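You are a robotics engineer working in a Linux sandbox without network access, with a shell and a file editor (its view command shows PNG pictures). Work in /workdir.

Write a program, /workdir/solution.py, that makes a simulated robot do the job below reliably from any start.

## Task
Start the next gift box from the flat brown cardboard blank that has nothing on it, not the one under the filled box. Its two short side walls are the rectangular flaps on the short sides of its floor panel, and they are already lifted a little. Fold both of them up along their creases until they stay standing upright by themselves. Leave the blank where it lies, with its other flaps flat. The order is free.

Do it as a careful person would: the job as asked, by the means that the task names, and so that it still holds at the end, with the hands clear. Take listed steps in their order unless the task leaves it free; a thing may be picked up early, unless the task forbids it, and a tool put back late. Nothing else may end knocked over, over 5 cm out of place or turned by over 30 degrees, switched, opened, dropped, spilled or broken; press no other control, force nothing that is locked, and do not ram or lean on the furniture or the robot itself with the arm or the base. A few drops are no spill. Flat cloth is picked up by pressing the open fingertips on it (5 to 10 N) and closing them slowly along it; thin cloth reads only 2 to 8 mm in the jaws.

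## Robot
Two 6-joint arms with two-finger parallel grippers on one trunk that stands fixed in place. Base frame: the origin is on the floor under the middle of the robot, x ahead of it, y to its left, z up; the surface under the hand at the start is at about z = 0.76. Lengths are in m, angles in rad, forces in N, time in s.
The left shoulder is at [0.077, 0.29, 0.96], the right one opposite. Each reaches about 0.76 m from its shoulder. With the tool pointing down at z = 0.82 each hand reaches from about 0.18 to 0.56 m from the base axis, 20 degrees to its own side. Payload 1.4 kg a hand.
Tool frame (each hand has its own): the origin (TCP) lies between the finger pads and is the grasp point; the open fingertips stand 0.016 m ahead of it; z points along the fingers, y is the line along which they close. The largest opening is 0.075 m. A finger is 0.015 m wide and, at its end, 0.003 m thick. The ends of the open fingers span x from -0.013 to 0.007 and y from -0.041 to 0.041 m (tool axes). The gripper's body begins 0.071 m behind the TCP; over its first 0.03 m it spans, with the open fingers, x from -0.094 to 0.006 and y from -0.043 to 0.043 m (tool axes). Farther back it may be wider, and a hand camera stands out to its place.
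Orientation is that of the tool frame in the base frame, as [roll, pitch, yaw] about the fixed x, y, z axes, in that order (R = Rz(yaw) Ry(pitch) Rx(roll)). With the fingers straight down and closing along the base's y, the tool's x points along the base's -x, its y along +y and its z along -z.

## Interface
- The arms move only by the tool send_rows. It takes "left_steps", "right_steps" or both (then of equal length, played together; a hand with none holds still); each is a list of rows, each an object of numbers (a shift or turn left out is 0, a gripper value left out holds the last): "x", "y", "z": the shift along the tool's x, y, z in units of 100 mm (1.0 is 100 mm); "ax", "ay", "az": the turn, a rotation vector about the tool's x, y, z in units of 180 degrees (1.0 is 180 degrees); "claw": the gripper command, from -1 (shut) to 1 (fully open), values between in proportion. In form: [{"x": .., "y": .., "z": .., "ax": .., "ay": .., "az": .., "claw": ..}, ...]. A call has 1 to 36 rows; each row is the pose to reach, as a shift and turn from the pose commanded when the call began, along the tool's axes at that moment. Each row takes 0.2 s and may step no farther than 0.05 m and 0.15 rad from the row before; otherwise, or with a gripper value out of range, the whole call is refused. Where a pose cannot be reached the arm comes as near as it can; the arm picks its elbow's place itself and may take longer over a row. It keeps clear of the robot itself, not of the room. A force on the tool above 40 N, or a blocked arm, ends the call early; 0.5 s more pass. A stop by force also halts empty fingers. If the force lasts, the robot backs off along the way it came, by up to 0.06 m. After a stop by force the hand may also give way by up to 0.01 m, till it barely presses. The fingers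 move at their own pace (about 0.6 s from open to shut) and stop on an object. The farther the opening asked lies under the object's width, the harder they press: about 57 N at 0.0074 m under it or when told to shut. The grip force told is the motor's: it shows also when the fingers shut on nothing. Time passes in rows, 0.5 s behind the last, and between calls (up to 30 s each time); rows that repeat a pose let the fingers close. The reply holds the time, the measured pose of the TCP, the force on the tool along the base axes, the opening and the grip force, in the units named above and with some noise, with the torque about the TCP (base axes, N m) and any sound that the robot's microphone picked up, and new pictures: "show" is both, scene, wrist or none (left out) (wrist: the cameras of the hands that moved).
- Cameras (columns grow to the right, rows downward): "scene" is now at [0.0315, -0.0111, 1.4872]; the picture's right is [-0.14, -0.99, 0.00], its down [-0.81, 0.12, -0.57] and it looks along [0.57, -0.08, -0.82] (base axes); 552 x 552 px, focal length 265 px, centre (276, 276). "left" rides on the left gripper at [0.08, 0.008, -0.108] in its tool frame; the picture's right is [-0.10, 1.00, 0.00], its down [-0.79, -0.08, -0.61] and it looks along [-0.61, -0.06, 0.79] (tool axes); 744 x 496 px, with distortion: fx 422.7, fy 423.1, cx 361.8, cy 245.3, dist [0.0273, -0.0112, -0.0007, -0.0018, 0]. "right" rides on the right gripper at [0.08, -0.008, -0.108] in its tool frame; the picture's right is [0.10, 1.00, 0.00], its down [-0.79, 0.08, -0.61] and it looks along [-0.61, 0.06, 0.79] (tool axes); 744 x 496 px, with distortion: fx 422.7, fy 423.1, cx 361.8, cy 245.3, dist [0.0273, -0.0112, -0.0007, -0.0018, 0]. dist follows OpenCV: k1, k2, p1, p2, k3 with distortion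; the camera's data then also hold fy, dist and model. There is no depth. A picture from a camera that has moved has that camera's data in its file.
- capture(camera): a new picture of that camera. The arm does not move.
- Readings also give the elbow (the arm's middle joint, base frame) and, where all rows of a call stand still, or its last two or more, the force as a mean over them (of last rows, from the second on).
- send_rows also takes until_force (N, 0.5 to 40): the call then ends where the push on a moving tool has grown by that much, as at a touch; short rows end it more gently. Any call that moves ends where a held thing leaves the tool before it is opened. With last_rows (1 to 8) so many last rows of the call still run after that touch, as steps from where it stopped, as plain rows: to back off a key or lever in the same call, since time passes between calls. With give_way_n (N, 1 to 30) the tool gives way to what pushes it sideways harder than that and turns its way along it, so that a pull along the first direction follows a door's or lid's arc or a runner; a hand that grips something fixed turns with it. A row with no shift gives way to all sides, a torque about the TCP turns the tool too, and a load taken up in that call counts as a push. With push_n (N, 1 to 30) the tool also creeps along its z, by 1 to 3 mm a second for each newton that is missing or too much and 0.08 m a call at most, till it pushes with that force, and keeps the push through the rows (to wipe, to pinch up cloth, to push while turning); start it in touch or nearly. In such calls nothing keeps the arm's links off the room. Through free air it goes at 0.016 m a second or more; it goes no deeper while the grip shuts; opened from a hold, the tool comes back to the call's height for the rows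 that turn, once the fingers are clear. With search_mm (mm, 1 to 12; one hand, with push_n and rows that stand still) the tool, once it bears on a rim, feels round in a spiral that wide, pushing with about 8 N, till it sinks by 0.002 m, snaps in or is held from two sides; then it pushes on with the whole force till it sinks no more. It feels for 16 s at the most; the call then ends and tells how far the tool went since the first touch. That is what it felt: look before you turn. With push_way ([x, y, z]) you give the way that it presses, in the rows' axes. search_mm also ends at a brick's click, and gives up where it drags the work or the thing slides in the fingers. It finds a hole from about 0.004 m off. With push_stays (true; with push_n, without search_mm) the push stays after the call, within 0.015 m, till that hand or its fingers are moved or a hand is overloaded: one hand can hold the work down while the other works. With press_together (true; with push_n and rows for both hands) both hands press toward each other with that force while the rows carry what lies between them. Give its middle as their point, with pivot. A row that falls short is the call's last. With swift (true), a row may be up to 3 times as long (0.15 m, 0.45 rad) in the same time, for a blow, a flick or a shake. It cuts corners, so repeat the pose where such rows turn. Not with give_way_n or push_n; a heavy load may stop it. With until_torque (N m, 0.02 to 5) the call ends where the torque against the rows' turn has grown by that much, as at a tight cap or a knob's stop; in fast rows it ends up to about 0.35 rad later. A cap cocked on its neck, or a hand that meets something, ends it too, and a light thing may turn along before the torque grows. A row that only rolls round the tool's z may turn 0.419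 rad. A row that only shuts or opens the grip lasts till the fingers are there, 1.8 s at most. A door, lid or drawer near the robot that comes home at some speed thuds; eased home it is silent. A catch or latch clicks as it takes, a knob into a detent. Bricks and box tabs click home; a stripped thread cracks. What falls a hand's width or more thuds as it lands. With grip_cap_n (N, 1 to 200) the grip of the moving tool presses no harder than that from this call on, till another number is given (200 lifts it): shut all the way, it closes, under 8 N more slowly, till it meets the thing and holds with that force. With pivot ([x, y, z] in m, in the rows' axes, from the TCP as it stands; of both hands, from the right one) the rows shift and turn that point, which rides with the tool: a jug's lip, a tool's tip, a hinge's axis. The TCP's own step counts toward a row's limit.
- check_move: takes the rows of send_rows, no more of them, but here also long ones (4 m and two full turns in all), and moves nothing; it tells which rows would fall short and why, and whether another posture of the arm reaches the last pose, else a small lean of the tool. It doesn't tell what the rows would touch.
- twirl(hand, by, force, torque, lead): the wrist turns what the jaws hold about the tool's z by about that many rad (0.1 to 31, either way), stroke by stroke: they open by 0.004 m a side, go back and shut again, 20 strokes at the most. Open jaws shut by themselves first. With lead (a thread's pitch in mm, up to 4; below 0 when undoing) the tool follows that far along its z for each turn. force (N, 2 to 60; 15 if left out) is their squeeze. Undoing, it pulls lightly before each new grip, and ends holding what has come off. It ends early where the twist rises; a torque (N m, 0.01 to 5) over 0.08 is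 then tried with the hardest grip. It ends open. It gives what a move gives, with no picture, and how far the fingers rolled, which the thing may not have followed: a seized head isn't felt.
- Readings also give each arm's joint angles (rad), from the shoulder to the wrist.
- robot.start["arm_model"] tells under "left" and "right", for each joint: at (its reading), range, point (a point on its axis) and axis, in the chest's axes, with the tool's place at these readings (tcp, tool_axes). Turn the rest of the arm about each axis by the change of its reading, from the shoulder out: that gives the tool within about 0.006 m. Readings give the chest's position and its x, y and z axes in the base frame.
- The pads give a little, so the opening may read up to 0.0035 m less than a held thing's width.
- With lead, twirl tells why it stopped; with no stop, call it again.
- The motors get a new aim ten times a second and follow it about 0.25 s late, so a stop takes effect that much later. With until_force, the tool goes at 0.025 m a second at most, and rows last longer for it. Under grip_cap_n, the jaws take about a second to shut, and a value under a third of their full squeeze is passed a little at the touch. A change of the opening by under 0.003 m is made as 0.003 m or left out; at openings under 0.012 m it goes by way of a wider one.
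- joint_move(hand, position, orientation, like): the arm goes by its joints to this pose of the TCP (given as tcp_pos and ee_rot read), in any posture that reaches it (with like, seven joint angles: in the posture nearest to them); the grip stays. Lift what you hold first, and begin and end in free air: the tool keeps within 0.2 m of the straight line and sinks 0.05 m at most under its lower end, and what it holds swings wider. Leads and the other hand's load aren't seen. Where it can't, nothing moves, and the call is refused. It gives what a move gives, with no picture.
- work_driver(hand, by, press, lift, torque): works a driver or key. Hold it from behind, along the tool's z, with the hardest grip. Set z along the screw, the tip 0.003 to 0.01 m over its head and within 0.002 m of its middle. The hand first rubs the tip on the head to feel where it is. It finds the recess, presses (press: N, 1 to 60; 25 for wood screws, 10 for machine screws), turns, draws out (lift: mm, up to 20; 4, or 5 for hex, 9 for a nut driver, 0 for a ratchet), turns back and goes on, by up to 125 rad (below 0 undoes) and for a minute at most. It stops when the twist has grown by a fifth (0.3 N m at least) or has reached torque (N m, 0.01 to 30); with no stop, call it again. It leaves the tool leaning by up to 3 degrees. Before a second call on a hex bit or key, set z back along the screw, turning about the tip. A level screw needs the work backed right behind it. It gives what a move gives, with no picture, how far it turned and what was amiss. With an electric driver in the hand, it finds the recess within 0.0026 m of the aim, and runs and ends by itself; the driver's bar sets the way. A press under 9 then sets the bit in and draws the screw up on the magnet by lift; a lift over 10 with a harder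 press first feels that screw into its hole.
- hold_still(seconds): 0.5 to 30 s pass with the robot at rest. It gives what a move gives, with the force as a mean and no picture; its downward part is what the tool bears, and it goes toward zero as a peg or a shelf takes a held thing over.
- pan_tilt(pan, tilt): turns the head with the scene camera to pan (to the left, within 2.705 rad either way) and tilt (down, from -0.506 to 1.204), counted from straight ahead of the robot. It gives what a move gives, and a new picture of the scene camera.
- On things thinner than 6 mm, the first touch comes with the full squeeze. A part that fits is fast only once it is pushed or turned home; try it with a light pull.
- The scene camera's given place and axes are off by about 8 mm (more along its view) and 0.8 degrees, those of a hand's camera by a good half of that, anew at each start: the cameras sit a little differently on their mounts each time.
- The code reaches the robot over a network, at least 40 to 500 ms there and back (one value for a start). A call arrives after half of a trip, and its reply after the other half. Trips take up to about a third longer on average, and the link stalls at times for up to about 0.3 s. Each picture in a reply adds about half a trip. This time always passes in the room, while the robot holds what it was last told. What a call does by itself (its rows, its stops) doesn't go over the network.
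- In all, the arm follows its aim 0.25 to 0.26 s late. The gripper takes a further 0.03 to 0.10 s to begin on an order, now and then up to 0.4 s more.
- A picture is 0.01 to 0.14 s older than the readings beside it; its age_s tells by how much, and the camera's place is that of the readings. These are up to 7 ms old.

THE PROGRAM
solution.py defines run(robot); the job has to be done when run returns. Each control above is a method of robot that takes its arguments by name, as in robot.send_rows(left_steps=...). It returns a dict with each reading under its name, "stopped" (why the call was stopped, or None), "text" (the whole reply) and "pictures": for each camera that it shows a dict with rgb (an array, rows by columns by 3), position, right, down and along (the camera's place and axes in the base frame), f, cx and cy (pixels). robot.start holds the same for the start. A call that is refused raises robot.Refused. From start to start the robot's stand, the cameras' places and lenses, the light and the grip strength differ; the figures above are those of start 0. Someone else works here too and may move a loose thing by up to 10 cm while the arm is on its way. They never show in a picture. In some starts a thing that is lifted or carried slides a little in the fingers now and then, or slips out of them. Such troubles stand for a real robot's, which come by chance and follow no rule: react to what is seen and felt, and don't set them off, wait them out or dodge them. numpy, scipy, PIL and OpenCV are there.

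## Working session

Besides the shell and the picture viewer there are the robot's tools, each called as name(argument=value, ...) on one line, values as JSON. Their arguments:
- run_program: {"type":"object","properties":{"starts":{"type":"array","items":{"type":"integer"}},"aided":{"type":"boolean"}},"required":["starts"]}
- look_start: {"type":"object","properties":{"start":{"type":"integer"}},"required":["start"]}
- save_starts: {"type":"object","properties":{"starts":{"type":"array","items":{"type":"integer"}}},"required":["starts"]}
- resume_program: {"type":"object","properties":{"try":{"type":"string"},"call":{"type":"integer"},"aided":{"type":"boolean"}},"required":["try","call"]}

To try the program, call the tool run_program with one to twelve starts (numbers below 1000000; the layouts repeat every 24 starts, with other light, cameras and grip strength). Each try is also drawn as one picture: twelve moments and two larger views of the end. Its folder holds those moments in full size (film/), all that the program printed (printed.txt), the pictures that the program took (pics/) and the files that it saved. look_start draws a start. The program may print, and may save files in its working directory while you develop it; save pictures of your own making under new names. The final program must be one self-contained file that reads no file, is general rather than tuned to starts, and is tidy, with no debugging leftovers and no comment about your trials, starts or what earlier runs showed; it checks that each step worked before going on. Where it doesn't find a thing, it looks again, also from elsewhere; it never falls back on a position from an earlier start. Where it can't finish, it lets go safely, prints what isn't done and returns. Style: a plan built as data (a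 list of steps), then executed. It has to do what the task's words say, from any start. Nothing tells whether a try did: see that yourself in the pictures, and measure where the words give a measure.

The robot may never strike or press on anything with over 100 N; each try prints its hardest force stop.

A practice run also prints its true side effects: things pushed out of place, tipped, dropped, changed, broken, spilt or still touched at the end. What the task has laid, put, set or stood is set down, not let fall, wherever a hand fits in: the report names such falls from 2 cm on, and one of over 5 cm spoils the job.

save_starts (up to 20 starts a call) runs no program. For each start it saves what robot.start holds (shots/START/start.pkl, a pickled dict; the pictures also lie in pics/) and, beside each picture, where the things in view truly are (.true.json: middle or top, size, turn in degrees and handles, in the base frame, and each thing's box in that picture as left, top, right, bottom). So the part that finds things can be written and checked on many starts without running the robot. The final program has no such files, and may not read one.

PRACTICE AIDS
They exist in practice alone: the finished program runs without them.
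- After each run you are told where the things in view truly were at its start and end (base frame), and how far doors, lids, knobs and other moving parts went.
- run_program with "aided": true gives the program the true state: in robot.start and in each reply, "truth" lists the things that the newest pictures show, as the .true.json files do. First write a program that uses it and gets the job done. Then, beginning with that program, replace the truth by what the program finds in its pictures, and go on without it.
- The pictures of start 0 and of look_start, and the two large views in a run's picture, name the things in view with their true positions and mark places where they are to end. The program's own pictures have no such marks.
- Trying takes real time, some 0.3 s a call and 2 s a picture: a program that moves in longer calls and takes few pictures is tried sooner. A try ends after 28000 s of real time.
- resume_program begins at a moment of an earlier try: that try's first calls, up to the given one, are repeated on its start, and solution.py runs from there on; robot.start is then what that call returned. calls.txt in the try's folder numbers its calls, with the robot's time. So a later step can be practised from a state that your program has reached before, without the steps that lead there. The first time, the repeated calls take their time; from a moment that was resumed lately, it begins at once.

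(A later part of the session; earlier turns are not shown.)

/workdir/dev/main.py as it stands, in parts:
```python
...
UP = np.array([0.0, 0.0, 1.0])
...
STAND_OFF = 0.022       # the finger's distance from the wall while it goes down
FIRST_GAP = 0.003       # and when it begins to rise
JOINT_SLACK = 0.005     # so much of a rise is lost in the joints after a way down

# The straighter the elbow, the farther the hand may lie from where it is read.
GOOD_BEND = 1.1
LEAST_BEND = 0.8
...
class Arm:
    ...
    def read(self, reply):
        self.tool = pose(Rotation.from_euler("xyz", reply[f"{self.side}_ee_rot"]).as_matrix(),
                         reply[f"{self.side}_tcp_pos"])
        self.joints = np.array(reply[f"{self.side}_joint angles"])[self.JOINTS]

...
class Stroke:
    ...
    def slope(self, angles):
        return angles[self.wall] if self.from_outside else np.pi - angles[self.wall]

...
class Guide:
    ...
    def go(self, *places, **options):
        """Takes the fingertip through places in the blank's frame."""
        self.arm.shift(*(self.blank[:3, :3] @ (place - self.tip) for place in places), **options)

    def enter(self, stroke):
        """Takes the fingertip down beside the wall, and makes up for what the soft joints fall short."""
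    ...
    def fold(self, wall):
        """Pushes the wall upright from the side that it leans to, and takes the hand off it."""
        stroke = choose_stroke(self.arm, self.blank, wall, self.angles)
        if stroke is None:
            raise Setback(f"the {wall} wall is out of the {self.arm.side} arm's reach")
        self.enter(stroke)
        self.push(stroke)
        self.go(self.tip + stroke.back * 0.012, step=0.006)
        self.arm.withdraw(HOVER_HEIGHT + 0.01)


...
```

run_program(starts=[22,6,9,3], aided=true)

```text
start 22: the program ran to its end; ended at 103 s after 68 calls; force stops 0; side effects: none; picture: runs/014_start22/film.png
truly, at the start (base frame, m): lower blank left wall middle [0.385, 0.096, 0.776], turned to 30.0 degrees (shut 90.0, open 0.0); lower blank right wall middle [0.548, -0.067, 0.776], turned to 30.0 degrees (shut 90.0, open 0.0); lower blank front wall middle [0.396, -0.056, 0.761], turned to 0.0 degrees (shut 90.0, open 0.0); lower blank right front tab middle [0.477, -0.141, 0.761], turned to -0.0 degrees (shut 90.0, open 0.0); lower blank left back tab middle [0.452, 0.17, 0.761], turned to 0.0 degrees (shut 90.0, open 0.0); lower blank left front tab middle [0.311, 0.025, 0.761], turned to 0.0 degrees (shut 90.0, open 0.0); flat box blank middle [0.467, 0.014, 0.761], turned -45.0 degrees; gift with a red bow middle [0.356, 0.436, 0.859], turned -44.0 degrees; lower blank left lid wing middle [0.524, 0.226, 0.761], turned to 0.0 degrees (shut 90.0, open 0.0); maroon gift middle [0.355, 0.438, 0.792], turned -45.0 degrees; lower blank back wall middle [0.537, 0.085, 0.761], turned to 0.0 degrees (shut 90.0, open 0.0); lower blank right back tab middle [0.623, -0.001, 0.761], turned to 0.0 degrees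 (shut 90.0, open 0.0); lower blank lid middle [0.607, 0.154, 0.761], turned to -0.0 degrees (shut 90.0, open 0.0); lower blank tuck flap middle [0.663, 0.211, 0.761], turned to -0.0 degrees (shut 90.0, open 0.0); lower blank right lid wing middle [0.679, 0.071, 0.761], turned to 0.0 degrees (shut 90.0, open 0.0); gift with a pink bow middle [0.494, 0.571, 0.859], turned -46.0 degrees
truly, at the end (base frame, m): lower blank left wall middle [0.405, 0.074, 0.791], turned to 89.0 degrees (shut 90.0, open 0.0); lower blank right wall middle [0.533, -0.053, 0.791], turned to 89.9 degrees (shut 90.0, open 0.0); gift with a red bow middle [0.356, 0.436, 0.859], turned -44.0 degrees; maroon gift middle [0.355, 0.438, 0.792], turned -45.0 degrees; lower blank left back tab middle [0.454, 0.167, 0.761], turned to 0.0 degrees (shut 90.0, open 0.0); lower blank right front tab middle [0.48, -0.145, 0.761], turned to 0.0 degrees (shut 90.0, open 0.0); lower blank left lid wing middle [0.525, 0.223, 0.761], turned to 0.0 degrees (shut 90.0, open 0.0); lower blank front wall middle [0.399, -0.06, 0.761], turned to 0.0 degrees (shut 90.0, open 0.0); gift with a pink bow middle [0.494, 0.571, 0.859], turned -46.0 degrees; lower blank left front tab middle [0.314, 0.02, 0.761], turned to 0.0 degrees (shut 90.0, open 0.0); lower blank back wall middle [0.539, 0.081, 0.761], turned to 0.0 degrees (shut 90.0, open 0.0); flat box blank middle [0.469, 0.01, 0.761], turned -45.0 degrees; lower blank lid middle [0.609, 0.151, 0.761], turned to -0.0 degrees (shut 90.0, open 0.0)
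truly, parts that move: lower blank left wall turns from 90 (shut) to 0 (open) degrees: 30 at the start, 29.9 to 89 on the way, 89 at the end; lower blank right wall turns from 90 (shut) to 0 (open) degrees: 30 at the start, 30 to 89.9 on the way, 89.9 at the end; lower blank front wall turns from 90 (shut) to 0 (open) degrees: 0 at the start, 0 to 0 on the way, 0 at the end; lower blank right front tab turns from 90 (shut) to 0 (open) degrees: -0 at the start, -0 to -0 on the way, 0 at the end; lower blank left back tab turns from 90 (shut) to 0 (open) degrees: 0 at the start, 0 to 0 on the way, 0 at the end; lower blank left front tab turns from 90 (shut) to 0 (open) degrees: 0 at the start, 0 to 0 on the way, 0 at the end; lower blank left lid wing turns from 90 (shut) to 0 (open) degrees: 0 at the start, 0 to 0.1 on the way, 0 at the end; lower blank back wall turns from 90 (shut) to 0 (open) degrees: 0 at the start, 0 to 0 on the way, 0 at the end
=[-177.8  -20.    42. ] got=[-180.   -20.5   43. ]
  #17 t=69 l hits=343 0.99 ang=[29.4 87. ] sd=[0.3 3.4] d=2mm/0.2 TRUE L=29.9 R=89.9 [0.463, 0.016] -46.0 tip=[-180.7  -17.6   43.9] lag=[ 1.9 -1.4 -0.2] elb=141 skew=3.1
      go to=[-163.8  -20.    12. ] got=[-165.1  -21.6   12.9]
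  #18 t=72 l hits=286 0.97 ang=[29.6 88.5] sd=[ 0.3 11.5] d=1mm/0.1 TRUE L=29.9 R=89.9 [0.463, 0.016] -46.0 tip=[-165.1  -19.5   13.2] lag=[ 3.5 -1.5 -1.3] elb=140 skew=3.1
      go to=[-141.9  -20.    16.9] got=[-139.5  -18.6   17.2]
      go to=[-133.5  -20.    25.9] got=[-135.4  -21.1   20.9]
  #19 t=76 l hits=277 0.97 ang=[34.3 87.5] sd=[0.3 2.2] d=8mm/0.8 TRUE L=34.7 R=89.9 [0.468, 0.012] -45.0 tip=[-141.8  -17.7   20.5] lag=[ 2.2 -1.4  3. ] elb=132 skew=3.4
      go to=[-135.2  -20.    28.7] got=[-136.8  -20.5   26.6]
  #20 t=78 l hits=284 0.97 ang=[40.7 87.6] sd=[0.4 1.8] d=2mm/0.3 TRUE L=41.3 R=89.9 [0.469, 0.011] -45.0 tip=[-138.   -19.    26.6] lag=[ 3.3 -2.3  5. ] elb=131 skew=3.5
      go to=[-130.4  -20.    34. ] got=[-130.6  -19.8   33.9]
  #21 t=80 l hits=294 1.00 ang=[50.  87.7] sd=[0.3 1.5] d=1mm/0.1 TRUE L=50.7 R=89.9 [0.469, 0.01] -45.0 tip=[-131.1  -18.8   34. ] lag=[ 2.6 -2.7  4.6] elb=129 skew=3.5
      go to=[-122.5  -20.    40.1] got=[-120.2  -20.    42.3]
  #22 t=83 l hits=276 0.98 ang=[63.1 87.6] sd=[0.5 1.2] d=1mm/0.1 TRUE L=63.7 R=89.9 [0.469, 0.01] -45.0 tip=[-119.6  -19.    42.8] lag=[ 0.6 -1.4  2.1] elb=126 skew=3.6
      go to=[-108.8  -20.    42.8] got=[-108.   -20.5   46.6]
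  #23 t=85 l hits=292 0.97 ang=[75.4 87.3] sd=[0.6 1.2] d=1mm/0.2 TRUE L=75.7 R=89.9 [0.469, 0.01] -45.0 tip=[-107.3  -19.9   46.9] lag=[-0.3 -0.6 -2. ] elb=124 skew=3.7
      go to=[-98.7 -20.   46.9] got=[-99.2 -21.   46.4]
  #24 t=87 l hits=293 0.96 ang=[86.1 87.6] sd=[0.6 1.1] d=0mm/0.1 TRUE L=86.4 R=89.9 [0.469, 0.01] -45.0 tip=[-98.6 -20.3  46.6] lag=[ 0.1 -0.4 -1.7] elb=122 skew=3.7
      go to=[-96.4 -20.   46.6] got=[-97.1 -20.7  46. ]
  #25 t=89 l hits=292 0.96 ang=[88.7 87.6] sd=[0.7 1.1] d=0mm/0.0 TRUE L=89.0 R=89.9 [0.469, 0.01] -45.0 tip=[-96.9 -20.1  46.4] lag=[ 0.4 -0.7 -1.4] elb=121 skew=3.7
      go to=[-108.9  -20.1   46.4] got=[-107.9  -22.6   41.5]
  #26 t=97 l hits=556 0.99 ang=[87.7 88.5] sd=[ 0.5 11.5] d=21mm/4.1 TRUE L=89.0 R=89.9 [0.469, 0.01] -45.0 tip=[-164.     4.6  180.9] lag=[ 1.3  0.3 -1.2] elb=77 skew=3.4
  #27 t=103 l+r hits=497 0.99 ang=[86.5 90.1] sd=[1.6 1.9] d=5mm/0.4 TRUE L=89.0 R=89.9 [0.469, 0.01] -45.0
Both side walls stand upright.

start 6: the program ran to its end; ended at 135 s after 68 calls; force stops 0; side effects: none; picture: runs/014_start6/film.png
truly, at the start (base frame, m): lower blank left wall middle [0.42, 0.061, 0.776], turned to 30.0 degrees (shut 90.0, open 0.0); lower blank right wall middle [0.584, -0.103, 0.776], turned to 30.0 degrees (shut 90.0, open 0.0); lower blank left back tab middle [0.487, 0.135, 0.761], turned to 0.0 degrees (shut 90.0, open 0.0); gift with a red bow middle [0.391, 0.401, 0.859], turned -44.0 degrees; lower blank left front tab middle [0.347, -0.011, 0.761], turned to 0.0 degrees (shut 90.0, open 0.0); lower blank front wall middle [0.432, -0.091, 0.761], turned to 0.0 degrees (shut 90.0, open 0.0); lower blank left lid wing middle [0.559, 0.191, 0.761], turned to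 0.0 degrees (shut 90.0, open 0.0); maroon gift middle [0.39, 0.403, 0.792], turned -45.0 degrees; flat box blank middle [0.502, -0.021, 0.761], turned -45.0 degrees; lower blank back wall middle [0.572, 0.049, 0.761], turned to 0.0 degrees (shut 90.0, open 0.0); lower blank right front tab middle [0.513, -0.176, 0.761], turned to -0.0 degrees (shut 90.0, open 0.0); lower blank lid middle [0.642, 0.119, 0.761], turned to -0.0 degrees (shut 90.0, open 0.0); lower blank tuck flap middle [0.698, 0.176, 0.761], turned to -0.0 degrees (shut 90.0, open 0.0); lower blank right back tab middle [0.658, -0.036, 0.761], turned to 0.0 degrees (shut 90.0, open 0.0); lower blank right lid wing middle [0.714, 0.036, 0.761], turned to 0.0 degrees (shut 90.0, open 0.0); gift with a pink knot middle [0.527, 0.537, 0.792], turned -44.0 degrees
truly, at the end (base frame, m): lower blank left wall middle [0.439, 0.041, 0.791], turned to 90.7 degrees (shut 90.0, open 0.0); lower blank right wall middle [0.565, -0.086, 0.791], turned to 89.8 degrees (shut 90.0, open 0.0); gift with a red bow middle [0.391, 0.401, 0.859], turned -44.0 degrees; maroon gift middle [0.39, 0.403, 0.792], turned -45.0 degrees; lower blank right front tab middle [0.511, -0.177, 0.761], turned to 0.0 degrees (shut 90.0, open 0.0); lower blank front wall middle [0.431, -0.092, 0.761], turned to 0.0 degrees (shut 90.0, open 0.0); lower blank left back tab middle [0.488, 0.134, 0.761], turned to 0.0 degrees (shut 90.0, open 0.0); gift with a pink bow middle [0.529, 0.536, 0.859], turned -46.0 degrees; lower blank left lid wing middle [0.56, 0.19, 0.761], turned to 0.0 degrees (shut 90.0, open 0.0); lower blank left front tab middle [0.346, -0.011, 0.761], turned to 0.0 degrees (shut 90.0, open 0.0); flat box blank middle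 [0.501, -0.022, 0.761], turned -45.0 degrees; tape dispenser middle [0.423, 0.657, 0.805], turned -52.0 degrees
truly, parts that move: lower blank left wall turns from 90 (shut) to 0 (open) degrees: 30 at the start, 29.8 to 90.7 on the way, 90.7 at the end; lower blank right wall turns from 90 (shut) to 0 (open) degrees: 30 at the start, 30 to 89.8 on the way, 89.8 at the end; lower blank left back tab turns from 90 (shut) to 0 (open) degrees: 0 at the start, 0 to 0.1 on the way, 0 at the end; lower blank left front tab turns from 90 (shut) to 0 (open) degrees: 0 at the start, 0 to 0 on the way, 0 at the end; lower blank front wall turns from 90 (shut) to 0 (open) degrees: 0 at the start, 0 to 0.1 on the way, 0 at the end; lower blank left lid wing turns from 90 (shut) to 0 (open) degrees: 0 at the start, 0 to 0 on the way, 0 at the end; lower blank back wall turns from 90 (shut) to 0 (open) degrees: 0 at the start, 0 to 0 on the way, 0 at the end; lower blank right front tab turns from 90 (shut) to 0 (open) degrees: -0 at the start, -0 to -0 on the way, 0 at the end
.    11.9] got=[-164.6  -18.4   12.4]
  #17 t=89 l hits=263 0.97 ang=[29.3 87.3] sd=[0.3 5.7] d=1mm/0.0 TRUE L=29.8 R=89.8 [0.498, -0.018] -46.0 tip=[-164.3  -18.2   12.3] lag=[ 3.5 -1.2 -0.7] elb=129 skew=1.8
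      go to=[-142.1  -20.    16.7] got=[-139.7  -17.8   17.4]
      go to=[-133.8  -20.    26.2] got=[-135.6  -21.    22.1]
  #18 t=95 l hits=255 0.98 ang=[35.1 88.1] sd=[0.3 1.8] d=6mm/0.6 TRUE L=35.5 R=89.8 [0.5, -0.021] -46.0 tip=[-138.8  -19.    20.8] lag=[ 2.3 -0.7  3.3] elb=122 skew=2.1
      go to=[-132.1  -20.    28.9] got=[-133.8  -19.5   28. ]
  #19 t=98 l hits=257 0.98 ang=[41.6 88.2] sd=[0.3 1.6] d=2mm/0.2 TRUE L=42.3 R=89.8 [0.501, -0.022] -45.0 tip=[-134.8  -19.4   26.9] lag=[ 3.4 -1.6  4.8] elb=120 skew=2.2
      go to=[-127.2  -20.    34.2] got=[-126.5  -19.3   35.6]
  #20 t=101 l hits=258 0.99 ang=[51.9 87.9] sd=[0.4 1.4] d=1mm/0.1 TRUE L=52.9 R=89.8 [0.501, -0.022] -45.0 tip=[-127.   -19.3   35.2] lag=[ 2.7 -1.2  4. ] elb=117 skew=2.2
      go to=[-118.2  -20.    41. ] got=[-117.2  -19.3   45.9]
  #21 t=105 l hits=255 0.98 ang=[64.6 87.6] sd=[0.5 1.3] d=1mm/0.1 TRUE L=65.2 R=89.8 [0.501, -0.022] -45.0 tip=[-116.1  -19.6   45.4] lag=[ 1.3 -0.3 -0.3] elb=115 skew=2.2
      go to=[-105.6  -20.    45.4] got=[-105.4  -19.8   47.5]
  #22 t=108 l hits=257 0.95 ang=[75.7 87.7] sd=[0.7 1.2] d=1mm/0.1 TRUE L=76.2 R=89.8 [0.501, -0.022] -45.0 tip=[-104.6  -20.    47.2] lag=[ 1.3  0.3 -2.1] elb=112 skew=2.3
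      go to=[-95.9 -20.   47.2] got=[-95.5 -18.1  47.9]
  #23 t=111 l hits=247 0.93 ang=[86.8 88. ] sd=[0.8 1.1] d=0mm/0.1 TRUE L=87.4 R=89.8 [0.501, -0.022] -45.0 tip=[-95.3 -18.9  47.5] lag=[ 0.1  0.2 -2.1] elb=109 skew=2.3
      go to=[-93.5 -20.   47.5] got=[-94.5 -19.7  47.7]
  #24 t=113 l hits=254 0.94 ang=[88.3 88. ] sd=[0.8 1.1] d=0mm/0.0 TRUE L=88.9 R=89.8 [0.501, -0.022] -45.0 tip=[-94.1 -20.3  47. ] lag=[ 0.8 -0.  -1.8] elb=109 skew=2.3
      go to=[-93.1 -20.   47. ] got=[-93.1 -19.7  47.3]
  #25 t=116 l hits=252 0.94 ang=[90.1 88. ] sd=[0.8 1.1] d=0mm/0.0 TRUE L=90.6 R=89.8 [0.501, -0.022] -45.0 tip=[-92.7 -20.2  46.6] lag=[ 0.5  0.1 -1.4] elb=109 skew=2.4
      go to=[-104.7  -20.2   46.6] got=[-105.4  -21.6   39.1]
  #26 t=126 l hits=552 1.00 ang=[89.4 88.5] sd=[ 0.6 11.5] d=10mm/2.4 TRUE L=90.7 R=89.8 [0.501, -0.022] -45.0 tip=[-191.4   -1.3  174.7] lag=[ 0.1 -0.2 -0.9] elb=87 skew=2.4
  #27 t=134 l+r hits=450 0.98 ang=[87.2 90.2] sd=[1.9 2.3] d=42mm/1.6 TRUE L=90.7 R=89.8 [0.501, -0.022] -45.0
Both side walls stand upright.

start 9: the program ran to its end; ended at 103 s after 66 calls; force stops 0; side effects: none; picture: runs/014_start9/film.png
truly, at the start (base frame, m): lower blank left wall middle [0.35, 0.131, 0.776], turned to 30.0 degrees (shut 90.0, open 0.0); lower blank right wall middle [0.513, -0.032, 0.776], turned to 30.0 degrees (shut 90.0, open 0.0); lower blank left back tab middle [0.417, 0.206, 0.761], turned to 0.0 degrees (shut 90.0, open 0.0); lower blank front wall middle [0.361, -0.021, 0.761], turned to 0.0 degrees (shut 90.0, open 0.0); lower blank left front tab middle [0.276, 0.06, 0.761], turned to 0.0 degrees (shut 90.0, open 0.0); flat box blank middle [0.431, 0.05, 0.761], turned -45.0 degrees; lower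 blank back wall middle [0.502, 0.12, 0.761], turned to 0.0 degrees (shut 90.0, open 0.0); lower blank left lid wing middle [0.488, 0.262, 0.761], turned to 0.0 degrees (shut 90.0, open 0.0); lower blank right front tab middle [0.442, -0.106, 0.761], turned to -0.0 degrees (shut 90.0, open 0.0); lower blank lid middle [0.571, 0.19, 0.761], turned to -0.0 degrees (shut 90.0, open 0.0); lower blank right back tab middle [0.588, 0.035, 0.761], turned to 0.0 degrees (shut 90.0, open 0.0); gift with a red bow middle [0.32, 0.472, 0.859], turned -44.0 degrees; lower blank tuck flap middle [0.628, 0.246, 0.761], turned to -0.0 degrees (shut 90.0, open 0.0); lower blank right lid wing middle [0.643, 0.107, 0.761], turned to 0.0 degrees (shut 90.0, open 0.0); maroon gift middle [0.319, 0.474, 0.792], turned -45.0 degrees
truly, at the end (base frame, m): lower blank left wall middle [0.369, 0.112, 0.791], turned to 89.3 degrees (shut 90.0, open 0.0); lower blank right wall middle [0.496, -0.014, 0.791], turned to 90.9 degrees (shut 90.0, open 0.0); gift with a red bow middle [0.32, 0.472, 0.859], turned -44.0 degrees; maroon gift middle [0.319, 0.474, 0.792], turned -45.0 degrees; lower blank left back tab middle [0.418, 0.205, 0.761], turned to 0.0 degrees (shut 90.0, open 0.0); lower blank left lid wing middle [0.489, 0.261, 0.761], turned to 0.0 degrees (shut 90.0, open 0.0); lower blank right front tab middle [0.443, -0.106, 0.761], turned to 0.0 degrees (shut 90.0, open 0.0); lower blank left front tab middle [0.277, 0.059, 0.761], turned to 0.0 degrees (shut 90.0, open 0.0); lower blank back wall middle [0.503, 0.119, 0.761], turned to 0.0 degrees (shut 90.0, open 0.0); gift with a pink bow middle [0.458, 0.607, 0.859], turned -46.0 degrees; flat box blank middle [0.433, 0.049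, 0.761], turned -45.0 degrees; lower blank front wall middle [0.362, -0.022, 0.761], turned to 0.0 degrees (shut 90.0, open 0.0); lower blank lid middle [0.572, 0.189, 0.761], turned to -0.0 degrees (shut 90.0, open 0.0); lower blank tuck flap middle [0.629, 0.246, 0.761], turned to 0.0 degrees (shut 90.0, open 0.0)
truly, parts that move: lower blank left wall turns from 90 (shut) to 0 (open) degrees: 30 at the start, 29.9 to 89.3 on the way, 89.3 at the end; lower blank right wall turns from 90 (shut) to 0 (open) degrees: 30 at the start, 30 to 90.9 on the way, 90.9 at the end; lower blank left back tab turns from 90 (shut) to 0 (open) degrees: 0 at the start, 0 to 0 on the way, 0 at the end; lower blank front wall turns from 90 (shut) to 0 (open) degrees: 0 at the start, 0 to 0 on the way, 0 at the end; lower blank left front tab turns from 90 (shut) to 0 (open) degrees: 0 at the start, 0 to 0 on the way, 0 at the end; lower blank back wall turns from 90 (shut) to 0 (open) degrees: 0 at the start, 0 to 0 on the way, 0 at the end; lower blank left lid wing turns from 90 (shut) to 0 (open) degrees: 0 at the start, 0 to 0 on the way, 0 at the end; lower blank right front tab turns from 90 (shut) to 0 (open) degrees: -0 at the start, -0 to -0 on the way, 0 at the end
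77.7  -20.    42.1] got=[-178.2  -21.7   45.7]
  #16 t=68 l hits=299 0.99 ang=[29.4 88.1] sd=[0.4 1.7] d=2mm/0.3 TRUE L=29.9 R=90.9 [0.429, 0.052] -46.0 tip=[-178.1  -20.    47.1] lag=[-1.   0.9 -3.3] elb=151 skew=2.9
      go to=[-163.7  -20.    12.1] got=[-167.7  -22.1    8.5]
  #17 t=71 l hits=270 0.98 ang=[29.3 86.7] sd=[0.3 3. ] d=0mm/0.1 TRUE L=29.9 R=90.9 [0.429, 0.052] -46.0 tip=[-167.   -21.     8.6] lag=[ 2.4 -0.5  0.1] elb=151 skew=2.8
      go to=[-142.1  -20.    16.7] got=[-140.9  -19.3   18.2]
      go to=[-135.   -20.    26.9] got=[-136.7  -21.2   21.8]
  #18 t=75 l hits=251 0.93 ang=[34.9 88.6] sd=[0.4 1.9] d=5mm/0.6 TRUE L=35.4 R=90.9 [0.432, 0.05] -45.0 tip=[-140.4  -19.2   22. ] lag=[ 2.3 -0.5  3.3] elb=144 skew=2.9
      go to=[-133.6  -20.    30.1] got=[-135.1  -20.4   29.3]
  #19 t=78 l hits=261 0.98 ang=[42.9 88.7] sd=[0.4 1.3] d=1mm/0.2 TRUE L=43.7 R=90.9 [0.432, 0.049] -45.0 tip=[-135.4  -19.3   29.7] lag=[ 2.8 -1.3  3.6] elb=142 skew=3.0
      go to=[-127.6  -20.    36.8] got=[-128.1  -19.8   36.2]
  #20 t=80 l hits=240 0.95 ang=[52.4 88.5] sd=[0.5 1.4] d=1mm/0.2 TRUE L=53.6 R=90.9 [0.433, 0.049] -45.0 tip=[-128.   -19.3   36.5] lag=[ 2.3 -1.6  4.1] elb=140 skew=3.0
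      go to=[-119.1  -20.    42. ] got=[-118.7  -20.    42.7]
  #21 t=82 l hits=237 0.93 ang=[64.3 88.3] sd=[0.6 1.4] d=1mm/0.2 TRUE L=64.6 R=90.9 [0.433, 0.049] -45.0 tip=[-117.4  -19.6   43.4] lag=[ 1.2 -1.2  3.1] elb=138 skew=2.9
      go to=[-106.9  -20.    43.4] got=[-105.3  -20.4   47.7]
  #22 t=84 l hits=229 0.91 ang=[78.5 88.5] sd=[0.8 1.3] d=1mm/0.1 TRUE L=78.8 R=90.9 [0.433, 0.049] -45.0 tip=[-104.7  -20.2   48. ] lag=[-0.3  0.2 -1.3] elb=135 skew=2.8
      go to=[-97.6 -20.   48. ] got=[-98.4 -20.4  48.2]
  #23 t=86 l hits=224 0.91 ang=[87.3 88.5] sd=[1.  1.3] d=0mm/0.0 TRUE L=87.7 R=90.9 [0.433, 0.049] -45.0 tip=[-98.1 -19.9  48.1] lag=[ 0.  -0.1 -1.7] elb=134 skew=2.8
      go to=[-96.5 -20.   48.1] got=[-97.5 -20.   47.8]
  #24 t=88 l hits=218 0.90 ang=[88.8 88.6] sd=[1.1 1.3] d=0mm/0.0 TRUE L=89.2 R=90.9 [0.433, 0.049] -45.0 tip=[-97.1 -19.5  48.3] lag=[ 0.1 -0.9 -1.7] elb=133 skew=2.8
      go to=[-109.1  -19.5   48.3] got=[-108.6  -21.    44.5]
  #25 t=97 l hits=531 1.00 ang=[88.1 89.4] sd=[ 0.4 11.5] d=6mm/2.1 TRUE L=89.3 R=90.9 [0.433, 0.049] -45.0 tip=[-137.2   -0.1  166.3] lag=[ 1.1  0.4 -0.2] elb=89 skew=2.7
  #26 t=103 l+r hits=424 0.96 ang=[86.8 94.5] sd=[2.1 2.7] d=14mm/1.0 TRUE L=89.3 R=90.9 [0.433, 0.049] -45.0
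Both side walls stand upright.

start 3: the program ran to its end; ended at 105 s after 67 calls; force stops 0; side effects: none; picture: runs/014_start3/film.png
truly, at the start (base frame, m): lower blank left wall middle [0.42, 0.061, 0.776], turned to 30.0 degrees (shut 90.0, open 0.0); lower blank right wall middle [0.584, -0.103, 0.776], turned to 30.0 degrees (shut 90.0, open 0.0); gift with a red bow middle [0.391, 0.401, 0.859], turned -44.0 degrees; piece of tape middle [0.379, 0.623, 0.836], turned -52.0 degrees; maroon gift middle [0.39, 0.403, 0.792], turned -45.0 degrees; gift with a pink bow middle [0.529, 0.536, 0.859], turned -46.0 degrees; tape dispenser middle [0.423, 0.657, 0.805], turned -52.0 degrees; tape roll middle [0.453, 0.68, 0.838], turned to -0.0 degrees (shut 0.0, open 360.0); gift with a pink knot middle [0.527, 0.537, 0.792], turned -44.0 degrees; upper blank right wall middle [0.275, 0.715, 0.761], turned to 0.0 degrees (shut 90.0, open 0.0); stray paper strip middle [0.418, 0.745, 0.76], its own corners [[0.433, 0.775, 0.76], [0.399, 0.717, 0.76], [0.403, 0.715, 0.76], [0.438, 0.773, 0.76]], 100% lying open; lower blank front wall middle [0.432, -0.091, 0.761], turned to 0.0 degrees (shut 90.0, open 0.0); lower blank left front tab middle [0.347, -0.011, 0.761], turned to 0.0 degrees (shut 90.0, open 0.0); upper blank right back tab middle [0.347, 0.784, 0.761], turned to 0.0 degrees (shut 90.0, open 0.0); handful of shredded paper middle [0.254, 0.806, 0.8], turned -45.0 degrees; handful of shredded paper middle [0.536, 0.741, 0.78], turned -47.0 degrees
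truly, at the end (base frame, m): lower blank left wall middle [0.438, 0.044, 0.791], turned to 89.3 degrees (shut 90.0, open 0.0); lower blank right wall middle [0.564, -0.084, 0.791], turned to 89.6 degrees (shut 90.0, open 0.0); gift with a red bow middle [0.391, 0.401, 0.859], turned -44.0 degrees; maroon gift middle [0.39, 0.403, 0.792], turned -45.0 degrees; lower blank right front tab middle [0.511, -0.176, 0.761], turned to 0.0 degrees (shut 90.0, open 0.0); lower blank front wall middle [0.431, -0.09, 0.761], turned to 0.0 degrees (shut 90.0, open 0.0); lower blank left back tab middle [0.487, 0.136, 0.761], turned to 0.0 degrees (shut 90.0, open 0.0); gift with a pink bow middle [0.529, 0.536, 0.859], turned -46.0 degrees; lower blank left lid wing middle [0.56, 0.191, 0.761], turned to 0.0 degrees (shut 90.0, open 0.0); lower blank left front tab middle [0.346, -0.009, 0.761], turned to 0.0 degrees (shut 90.0, open 0.0); flat box blank middle [0.501, -0.02, 0.761], turned -45.0 degrees; tape dispenser middle [0.423, 0.657, 0.805], turned -52.0 degrees
truly, parts that move: lower blank left wall turns from 90 (shut) to 0 (open) degrees: 30 at the start, 29.8 to 89.3 on the way, 89.3 at the end; lower blank right wall turns from 90 (shut) to 0 (open) degrees: 30 at the start, 30 to 89.6 on the way, 89.6 at the end; tape roll turns from 0 (shut) to 360 (open) degrees: -0 at the start, -0 to -0 on the way, -0 at the end; upper blank right wall turns from 90 (shut) to 0 (open) degrees: 0 at the start, 0 to 0 on the way, 0 at the end; lower blank front wall turns from 90 (shut) to 0 (open) degrees: 0 at the start, 0 to 0.1 on the way, 0 at the end; lower blank left front tab turns from 90 (shut) to 0 (open) degrees: 0 at the start, 0 to 0 on the way, 0 at the end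; upper blank right back tab turns from 90 (shut) to 0 (open) degrees: 0 at the start, 0 to 0 on the way, 0 at the end; lower blank right front tab turns from 90 (shut) to 0 (open) degrees: -0 at the start, -0 to -0 on the way, 0 at the end
 -20.    42.1] got=[-174.8  -18.5   47.2]
  #17 t=69 l hits=290 0.98 ang=[29.4 86.6] sd=[0.4 4.2] d=3mm/0.3 TRUE L=29.8 R=89.6 [0.499, -0.018] -46.0 tip=[-175.8  -15.5   47.2] lag=[-1.1 -0.5 -2.6] elb=132 skew=6.1
      go to=[-163.7  -20.    12.1] got=[-166.   -21.2   11.9]
  #18 t=72 l hits=279 0.97 ang=[29.4 88.4] sd=[ 0.3 11.5] d=0mm/0.1 TRUE L=29.8 R=89.6 [0.499, -0.018] -46.0 tip=[-167.   -21.2   11.6] lag=[ 2.2 -1.4 -2.1] elb=132 skew=6.2
      go to=[-142.   -20.    16.8] got=[-140.1  -18.1   15.8]
      go to=[-134.3  -20.    24.5] got=[-136.4  -22.3   20. ]
  #19 t=76 l hits=259 0.94 ang=[32.2 86.5] sd=[0.4 3.7] d=3mm/0.3 TRUE L=32.4 R=89.6 [0.5, -0.019] -46.0 tip=[-138.7  -21.2   18.9] lag=[ 3.4 -1.7  3.9] elb=124 skew=5.9
      go to=[-132.4  -20.    27.3] got=[-132.1  -20.3   25.9]
  #20 t=78 l hits=252 0.93 ang=[39.3 87.3] sd=[0.4 2.9] d=1mm/0.2 TRUE L=39.9 R=89.6 [0.501, -0.02] -45.0 tip=[-134.5  -20.8   25.6] lag=[ 4.3 -2.   5.9] elb=122 skew=5.7
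      go to=[-127.2  -20.    33.2] got=[-126.5  -19.2   33.6]
  #21 t=81 l hits=246 0.95 ang=[48.2 88.1] sd=[0.4 1.8] d=1mm/0.1 TRUE L=49.0 R=89.6 [0.501, -0.02] -45.0 tip=[-128.1  -19.4   33.1] lag=[ 3.7 -2.6  6. ] elb=120 skew=5.7
      go to=[-119.7  -20.    39.5] got=[-117.6  -20.1   42.4]
  #22 t=83 l hits=238 0.95 ang=[59.8 88.1] sd=[0.4 1.7] d=1mm/0.1 TRUE L=60.9 R=89.6 [0.501, -0.02] -45.0 tip=[-118.4  -19.5   41.7] lag=[ 3.  -1.3  3.6] elb=117 skew=5.6
      go to=[-107.8  -20.    42.8] got=[-106.   -19.6   48.5]
  #23 t=85 l hits=217 0.96 ang=[73.1 87.6] sd=[0.8 1.7] d=1mm/0.1 TRUE L=73.7 R=89.6 [0.501, -0.02] -45.0 tip=[-105.6  -20.1   48. ] lag=[ 2.2 -0.6 -1.6] elb=115 skew=5.7
      go to=[-96.6 -20.   48. ] got=[-96.2 -19.4  47.4]
  #24 t=88 l hits=212 0.95 ang=[81.7 87.3] sd=[0.8 1.3] d=0mm/0.1 TRUE L=82.3 R=89.6 [0.501, -0.02] -45.0 tip=[-97.2 -20.   47. ] lag=[ 2.4 -1.2 -0.3] elb=112 skew=5.8
      go to=[-92.3 -20.   47. ] got=[-90.  -19.3  48. ]
  #25 t=90 l hits=216 0.98 ang=[88.6 87.2] sd=[0.9 1.3] d=0mm/0.0 TRUE L=89.3 R=89.6 [0.501, -0.02] -45.0 tip=[-91.1 -19.8  47.8] lag=[ 1.2 -0.5 -0.8] elb=111 skew=5.8
      go to=[-103.1  -19.8   47.8] got=[-104.   -21.8   40.7]
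  #26 t=98 l hits=524 1.00 ang=[88.4 87.8] sd=[ 0.6 11.3] d=10mm/1.4 TRUE L=89.3 R=89.6 [0.501, -0.02] -45.0 tip=[-193.8  -16.2  169.7] lag=[ 0.4 -0.4 -0.7] elb=89 skew=5.8
  #27 t=105 l+r hits=448 1.00 ang=[87.  90.6] sd=[2.1 2.5] d=12mm/1.7 TRUE L=89.3 R=89.6 [0.501, -0.02] -45.0
Both side walls stand upright.
```

```bash
cd /workdir && python dev/contact.py 014 | grep -v "overlap=-" | cut -c1-120
```

```text
/014_start22
   stroke right right out=True along=-0.04 lean=25 tilt=40
      ang= 30.0 d= 75.8 z= 13.4 overlap= 16.9 gap= 24.9 lagz= -5.7 slide= 0.0 elb=69
      ang= 30.8 d= 48.7 z= 13.1 overlap= 18.0 gap= -1.3 lagz=  5.3 slide= 1.0 elb=75
      ang= 37.4 d= 45.8 z= 20.8 overlap= 16.1 gap= -0.9 lagz=  6.0 slide= 1.4 elb=76
      ang= 45.6 d= 40.4 z= 29.1 overlap= 14.3 gap= -1.0 lagz=  6.2 slide= 3.6 elb=78
      ang= 54.1 d= 34.4 z= 36.1 overlap= 13.1 gap= -0.6 lagz=  5.5 slide= 3.6 elb=80
      ang= 65.2 d= 24.1 z= 40.8 overlap= 14.3 gap= -0.4 lagz=  5.7 slide= 3.6 elb=82
      ang= 74.4 d= 14.5 z= 40.1 overlap= 18.4 gap=  0.1 lagz=  6.0 slide= 3.6 elb=84
      ang= 82.8 d=  8.1 z= 40.7 overlap= 19.5 gap= -0.1 lagz=  5.4 slide= 3.6 elb=85
      ang= 88.9 d=  3.7 z= 40.0 overlap= 20.7 gap= -0.1 lagz=  6.0 slide= 3.6 elb=86
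      ang= 89.8 d=  3.1 z= 40.0 overlap= 20.7 gap= -0.0 lagz=  6.1 slide= 3.6 elb=87
   stroke left left out=True along=-0.02 lean=25 tilt=0
      ang= 29.9 d= 76.1 z= 13.2 overlap= 17.1 gap= 25.9 lagz= -1.3 slide= 0.0 elb=140
      ang= 34.7 d= 52.8 z= 20.5 overlap= 14.1 gap=  4.6 lagz=  3.0 slide= 6.4 elb=132
      ang= 41.3 d= 49.0 z= 26.6 overlap= 13.5 gap=  4.8 lagz=  5.0 slide= 7.8 elb=131
      ang= 50.7 d= 42.1 z= 34.0 overlap= 13.0 gap=  4.7 lagz=  4.6 slide= 8.5 elb=129
      ang= 63.7 d= 30.6 z= 42.8 overlap= 11.6 gap=  4.4 lagz=  2.1 slide= 8.5 elb=126
      ang= 75.7 d= 18.3 z= 46.9 overlap= 11.9 gap=  3.3 lagz= -2.0 slide= 8.5 elb=124
      ang= 86.4 d=  9.6 z= 46.6 overlap= 14.0 gap=  3.9 lagz= -1.7 slide= 8.5 elb=122
      ang= 89.0 d=  7.9 z= 46.4 overlap= 14.3 gap=  4.3 lagz= -1.4 slide= 8.5 elb=121
s/014_start3
   stroke right right out=True along=-0.04 lean=15 tilt=40
      ang= 30.0 d= 83.4 z= 40.1 overlap= -9.8 gap=  6.3 lagz= -2.4 slide= 0.0 elb=71
      ang= 30.0 d= 76.6 z= 12.7 overlap= 17.6 gap= 23.0 lagz= -2.9 slide= 0.0 elb=66
      ang= 31.5 d= 52.4 z= 15.1 overlap= 16.6 gap= -0.7 lagz=  6.5 slide= 0.0 elb=73
      ang= 38.7 d= 49.1 z= 23.0 overlap= 15.0 gap=  0.2 lagz=  7.2 slide= 2.2 elb=74
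      ang= 47.8 d= 42.9 z= 30.9 overlap= 14.1 gap=  0.6 lagz=  6.8 slide= 2.8 elb=76
      ang= 56.5 d= 35.9 z= 36.8 overlap= 13.8 gap=  0.8 lagz=  7.5 slide= 4.2 elb=77
      ang= 67.1 d= 26.3 z= 41.2 overlap= 14.7 gap=  1.1 lagz=  6.0 slide= 4.2 elb=80
      ang= 77.6 d= 15.4 z= 40.9 overlap= 18.4 gap=  1.2 lagz=  6.8 slide= 4.2 elb=83
      ang= 84.8 d=  7.7 z= 40.9 overlap= 19.6 gap=  0.9 lagz=  6.6 slide= 4.2 elb=84
      ang= 88.8 d=  4.6 z= 40.8 overlap= 19.9 gap=  0.7 lagz=  6.7 slide= 4.2 elb=85
      ang= 89.5 d=  4.0 z= 40.9 overlap= 19.8 gap=  0.6 lagz=  6.7 slide= 4.2 elb=85
   stroke left left out=True along=-0.02 lean=25 tilt=0
      ang= 29.8 d= 78.0 z= 11.6 overlap= 18.6 gap= 28.3 lagz= -2.1 slide= 0.0 elb=132
      ang= 32.4 d= 49.7 z= 18.9 overlap= 13.6 gap= -0.1 lagz=  3.9 slide= 1.4 elb=124
      ang= 39.9 d= 45.5 z= 25.6 overlap= 13.3 gap=  0.2 lagz=  5.9 slide= 2.8 elb=122
      ang= 49.0 d= 39.1 z= 33.1 overlap= 12.7 gap=  0.3 lagz=  6.0 slide= 2.8 elb=120
      ang= 60.9 d= 29.4 z= 41.7 overlap= 11.3 gap=  0.4 lagz=  3.6 slide= 2.8 elb=117
      ang= 73.7 d= 16.6 z= 48.0 overlap= 10.3 gap= -0.5 lagz= -1.6 slide= 2.8 elb=115
      ang= 82.3 d=  8.2 z= 47.0 overlap= 13.2 gap= -1.0 lagz= -0.3 slide= 2.8 elb=112
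      ang= 89.3 d=  2.1 z= 47.8 overlap= 12.9 gap= -1.2 lagz= -0.8 slide= 2.8 elb=111
s/014_start6
   stroke right right out=True along=-0.04 lean=15 tilt=40
      ang= 30.0 d= 75.4 z= 11.6 overlap= 18.8 gap= 21.7 lagz= -4.5 slide= 0.0 elb=67
      ang= 31.6 d= 51.1 z= 13.2 overlap= 18.6 gap= -1.6 lagz=  6.5 slide= 0.0 elb=72
      ang= 39.4 d= 46.6 z= 20.9 overlap= 17.6 gap= -1.5 lagz=  7.2 slide= 1.4 elb=74
      ang= 47.7 d= 41.4 z= 28.2 overlap= 16.7 gap= -0.7 lagz=  7.2 slide= 3.6 elb=76
      ang= 55.4 d= 35.0 z= 35.3 overlap= 14.7 gap= -0.9 lagz=  6.5 slide= 5.0 elb=78
      ang= 64.9 d= 26.2 z= 38.8 overlap= 16.2 gap= -0.9 lagz=  6.8 slide= 5.0 elb=80
      ang= 74.6 d= 16.2 z= 38.6 overlap= 19.9 gap= -1.2 lagz=  6.7 slide= 5.0 elb=82
      ang= 83.6 d=  7.1 z= 38.7 overlap= 21.6 gap= -1.2 lagz=  6.4 slide= 5.0 elb=85
      ang= 89.7 d=  2.9 z= 38.2 overlap= 22.5 gap= -0.4 lagz=  6.7 slide= 5.0 elb=85
   stroke left left out=True along=-0.02 lean=25 tilt=0
      ang= 29.8 d= 75.3 z= 12.3 overlap= 17.9 gap= 25.7 lagz= -0.7 slide= 0.0 elb=129
      ang= 35.5 d= 49.8 z= 20.8 overlap= 14.4 gap=  2.0 lagz=  3.3 slide= 3.6 elb=122
      ang= 42.3 d= 45.8 z= 26.9 overlap= 14.0 gap=  2.4 lagz=  4.8 slide= 5.0 elb=120
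      ang= 52.9 d= 38.0 z= 35.2 overlap= 13.2 gap=  2.6 lagz=  4.0 slide= 5.0 elb=117
      ang= 65.2 d= 27.1 z= 45.4 overlap=  9.7 gap=  1.7 lagz= -0.3 slide= 5.0 elb=115
      ang= 76.2 d= 15.6 z= 47.2 overlap= 11.7 gap=  1.0 lagz= -2.1 slide= 5.0 elb=112
      ang= 87.4 d=  6.3 z= 47.5 overlap= 13.1 gap=  1.4 lagz= -2.1 slide= 5.0 elb=109
      ang= 88.9 d=  5.1 z= 47.0 overlap= 13.7 gap=  1.5 lagz= -1.8 slide= 5.0 elb=109
      ang= 90.6 d=  3.7 z= 46.6 overlap= 14.1 gap=  1.5 lagz= -1.4 slide= 5.0 elb=109
s/014_start9
   stroke right right out=True along=-0.04 lean=25 tilt=35
      ang= 30.0 d= 73.3 z= 12.6 overlap= 17.8 gap= 22.9 lagz= -7.4 slide= 0.0 elb=76
      ang= 31.6 d= 47.6 z=  9.1 overlap= 22.7 gap= -0.9 lagz=  8.7 slide= 0.0 elb=81
      ang= 39.7 d= 43.6 z= 18.9 overlap= 19.9 gap= -0.2 lagz=  7.1 slide= 1.0 elb=81
      ang= 48.2 d= 38.4 z= 29.0 overlap= 16.3 gap= -0.4 lagz=  5.5 slide= 2.2 elb=83
      ang= 58.4 d= 30.2 z= 35.6 overlap= 16.1 gap=  0.1 lagz=  5.2 slide= 2.8 elb=84
      ang= 68.6 d= 20.2 z= 37.8 overlap= 18.7 gap=  0.4 lagz=  5.4 slide= 2.8 elb=86
      ang= 77.8 d= 11.0 z= 37.6 overlap= 21.7 gap= -0.2 lagz=  5.5 slide= 2.8 elb=87
      ang= 84.3 d=  6.5 z= 38.4 overlap= 22.0 gap= -0.4 lagz=  4.7 slide= 2.8 elb=88
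      ang= 90.9 d=  1.9 z= 38.4 overlap= 22.3 gap= -0.4 lagz=  5.0 slide= 2.8 elb=89
   stroke left left out=True along=-0.02 lean=25 tilt=0
      ang= 29.9 d= 78.0 z=  8.6 overlap= 21.7 gap= 29.6 lagz=  0.1 slide= 0.0 elb=151
      ang= 35.4 d= 51.4 z= 22.0 overlap= 13.2 gap=  3.3 lagz=  3.3 slide= 3.6 elb=144
      ang= 43.7 d= 46.4 z= 29.7 overlap= 12.2 gap=  3.5 lagz=  3.6 slide= 4.2 elb=142
      ang= 53.6 d= 39.0 z= 36.5 overlap= 12.4 gap=  3.8 lagz=  4.1 slide= 5.0 elb=140
      ang= 64.6 d= 28.4 z= 43.4 overlap= 11.4 gap=  3.0 lagz=  3.1 slide= 5.0 elb=138
      ang= 78.8 d= 15.7 z= 48.0 overlap= 11.5 gap=  3.2 lagz= -1.3 slide= 5.0 elb=135
      ang= 87.7 d=  9.1 z= 48.1 overlap= 12.6 gap=  4.4 lagz= -1.7 slide= 5.0 elb=134
      ang= 89.2 d=  8.1 z= 48.3 overlap= 12.4 gap=  4.7 lagz= -1.7 slide= 5.0 elb=133
```

```bash
cd /workdir && python dev/contact.py 014 -g | grep -A7 "stroke right" | grep "go to\|start" | cut -c1-120; grep -n "def push" -B2 -A20 dev/main.py
```

```text
       go to=[177.7 -65.2  42.1] got=[177.5 -66.1  44.2]
       go to=[163.7 -40.   12.1] got=[165.3 -40.3  12.2]
       go to=[142.3 -40.   17.5] got=[141.9 -41.5   3.8]
       go to=[135.9 -40.   12.4] got=[136.2 -39.3  14.4]
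       go to=[171.9 -65.2  41.8] got=[170.  -64.6  41.4]
       go to=[163.9 -40.   11.8] got=[164.3 -38.9  12.7]
       go to=[145.5 -40.   17.3] got=[144.9 -39.8   9. ]
       go to=[138.9 -40.   17.7] got=[140.6 -40.4  16.9]
       go to=[171.8 -65.2  42. ] got=[173.2 -65.9  43.5]
       go to=[163.8 -40.   12. ] got=[162.7 -41.6  11.9]
       go to=[145.4 -40.   17.4] got=[144.5 -40.9   5.5]
       go to=[138.5 -40.   14.1] got=[139.6 -39.7  15.2]
       go to=[177.5 -61.   42.5] got=[178.2 -57.7  46.4]
       go to=[163.5 -40.   12.5] got=[163.8 -39.6  11.8]
       go to=[142.2 -40.   17.5] got=[141.1 -44.7   4.6]
       go to=[135.1 -40.   13.2] got=[135.2 -41.2   9.6]
669-        raise Setback(f"the fingers don't get down beside the {stroke.wall} wall")
670-
671:    def push(self, stroke):
672-        """Turns the wall on in measured steps till it is upright.
673-
674-        The finger rises with the wall's edge: one that only pushed in would shove the whole blank.
675-        """
676-        slope = stroke.slope(self.angles)
677-        self.go(stroke.contact(slope) + stroke.back * FIRST_GAP + UP * JOINT_SLACK, step=0.006)
678-        for _ in range(16):
679-            if slope > UPRIGHT - AIM_TOLERANCE:
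680-                return
681-            goal = slope + min(PUSH_STEP, 0.7 * (UPRIGHT - slope))
682-            self.go(stroke.advance(self.tip, slope, goal), step=0.003)
683-            slope = stroke.slope(self.angles) if self.look(stroke.wall, 20) else goal
684-            if stroke.gap(self.tip, slope) < -0.012:
685-                raise Setback(f"the fingers missed the {stroke.wall} wall")
686-
687-    def fold(self, wall):
688-        """Pushes the wall upright from the side that it leans to, and takes the hand off it."""
689-        stroke = choose_stroke(self.arm, self.blank, wall, self.angles)
690-        if stroke is None:
691-            raise Setback(f"the {wall} wall is out of the {self.arm.side} arm's reach")
```

```bash
cd /workdir && cp dev/main.py dev/main_v4.py && python - <<'EOF'
p='dev/main.py'; s=open(p).read()
s=s.replace('''        slope = stroke.slope(self.angles)
        self.go(stroke.contact(slope) + stroke.back * FIRST_GAP + UP * JOINT_SLACK, step=0.006)
        for _ in range(16):
''','''        slope = stroke.slope(self.angles)
        for _ in range(16):
''')
s=s.replace('''    def push(self, stroke):
''','''    def close_in(self, stroke):
        """Brings the finger almost to the wall in short moves, each making up for the sag of the last."""
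        contact = stroke.contact(stroke.slope(self.angles))
        for gap in CLOSING_GAPS:
            self.go(contact + stroke.back * gap + UP * SAG, step=0.006)

    def push(self, stroke):
''')
s=s.replace("""        self.enter(stroke)
        self.push(stroke)
""","""        self.enter(stroke)
        self.close_in(stroke)
        self.push(stroke)
""")
i=s.index("FIRST_GAP = "); j=s.index("\n# The straighter")
s=s[:i]+'''CLOSING_GAPS = (0.018, 0.011, 0.003)
SAG = 0.003             # about what the hand sinks when its joints turn back
'''+s[j:]
open(p,'w').write(s)
EOF
cat dev/main.py dev/tail.py > solution.py; python -c "import ast;ast.parse(open('/workdir/solution.py').read())"
```

```text
(no output)
```

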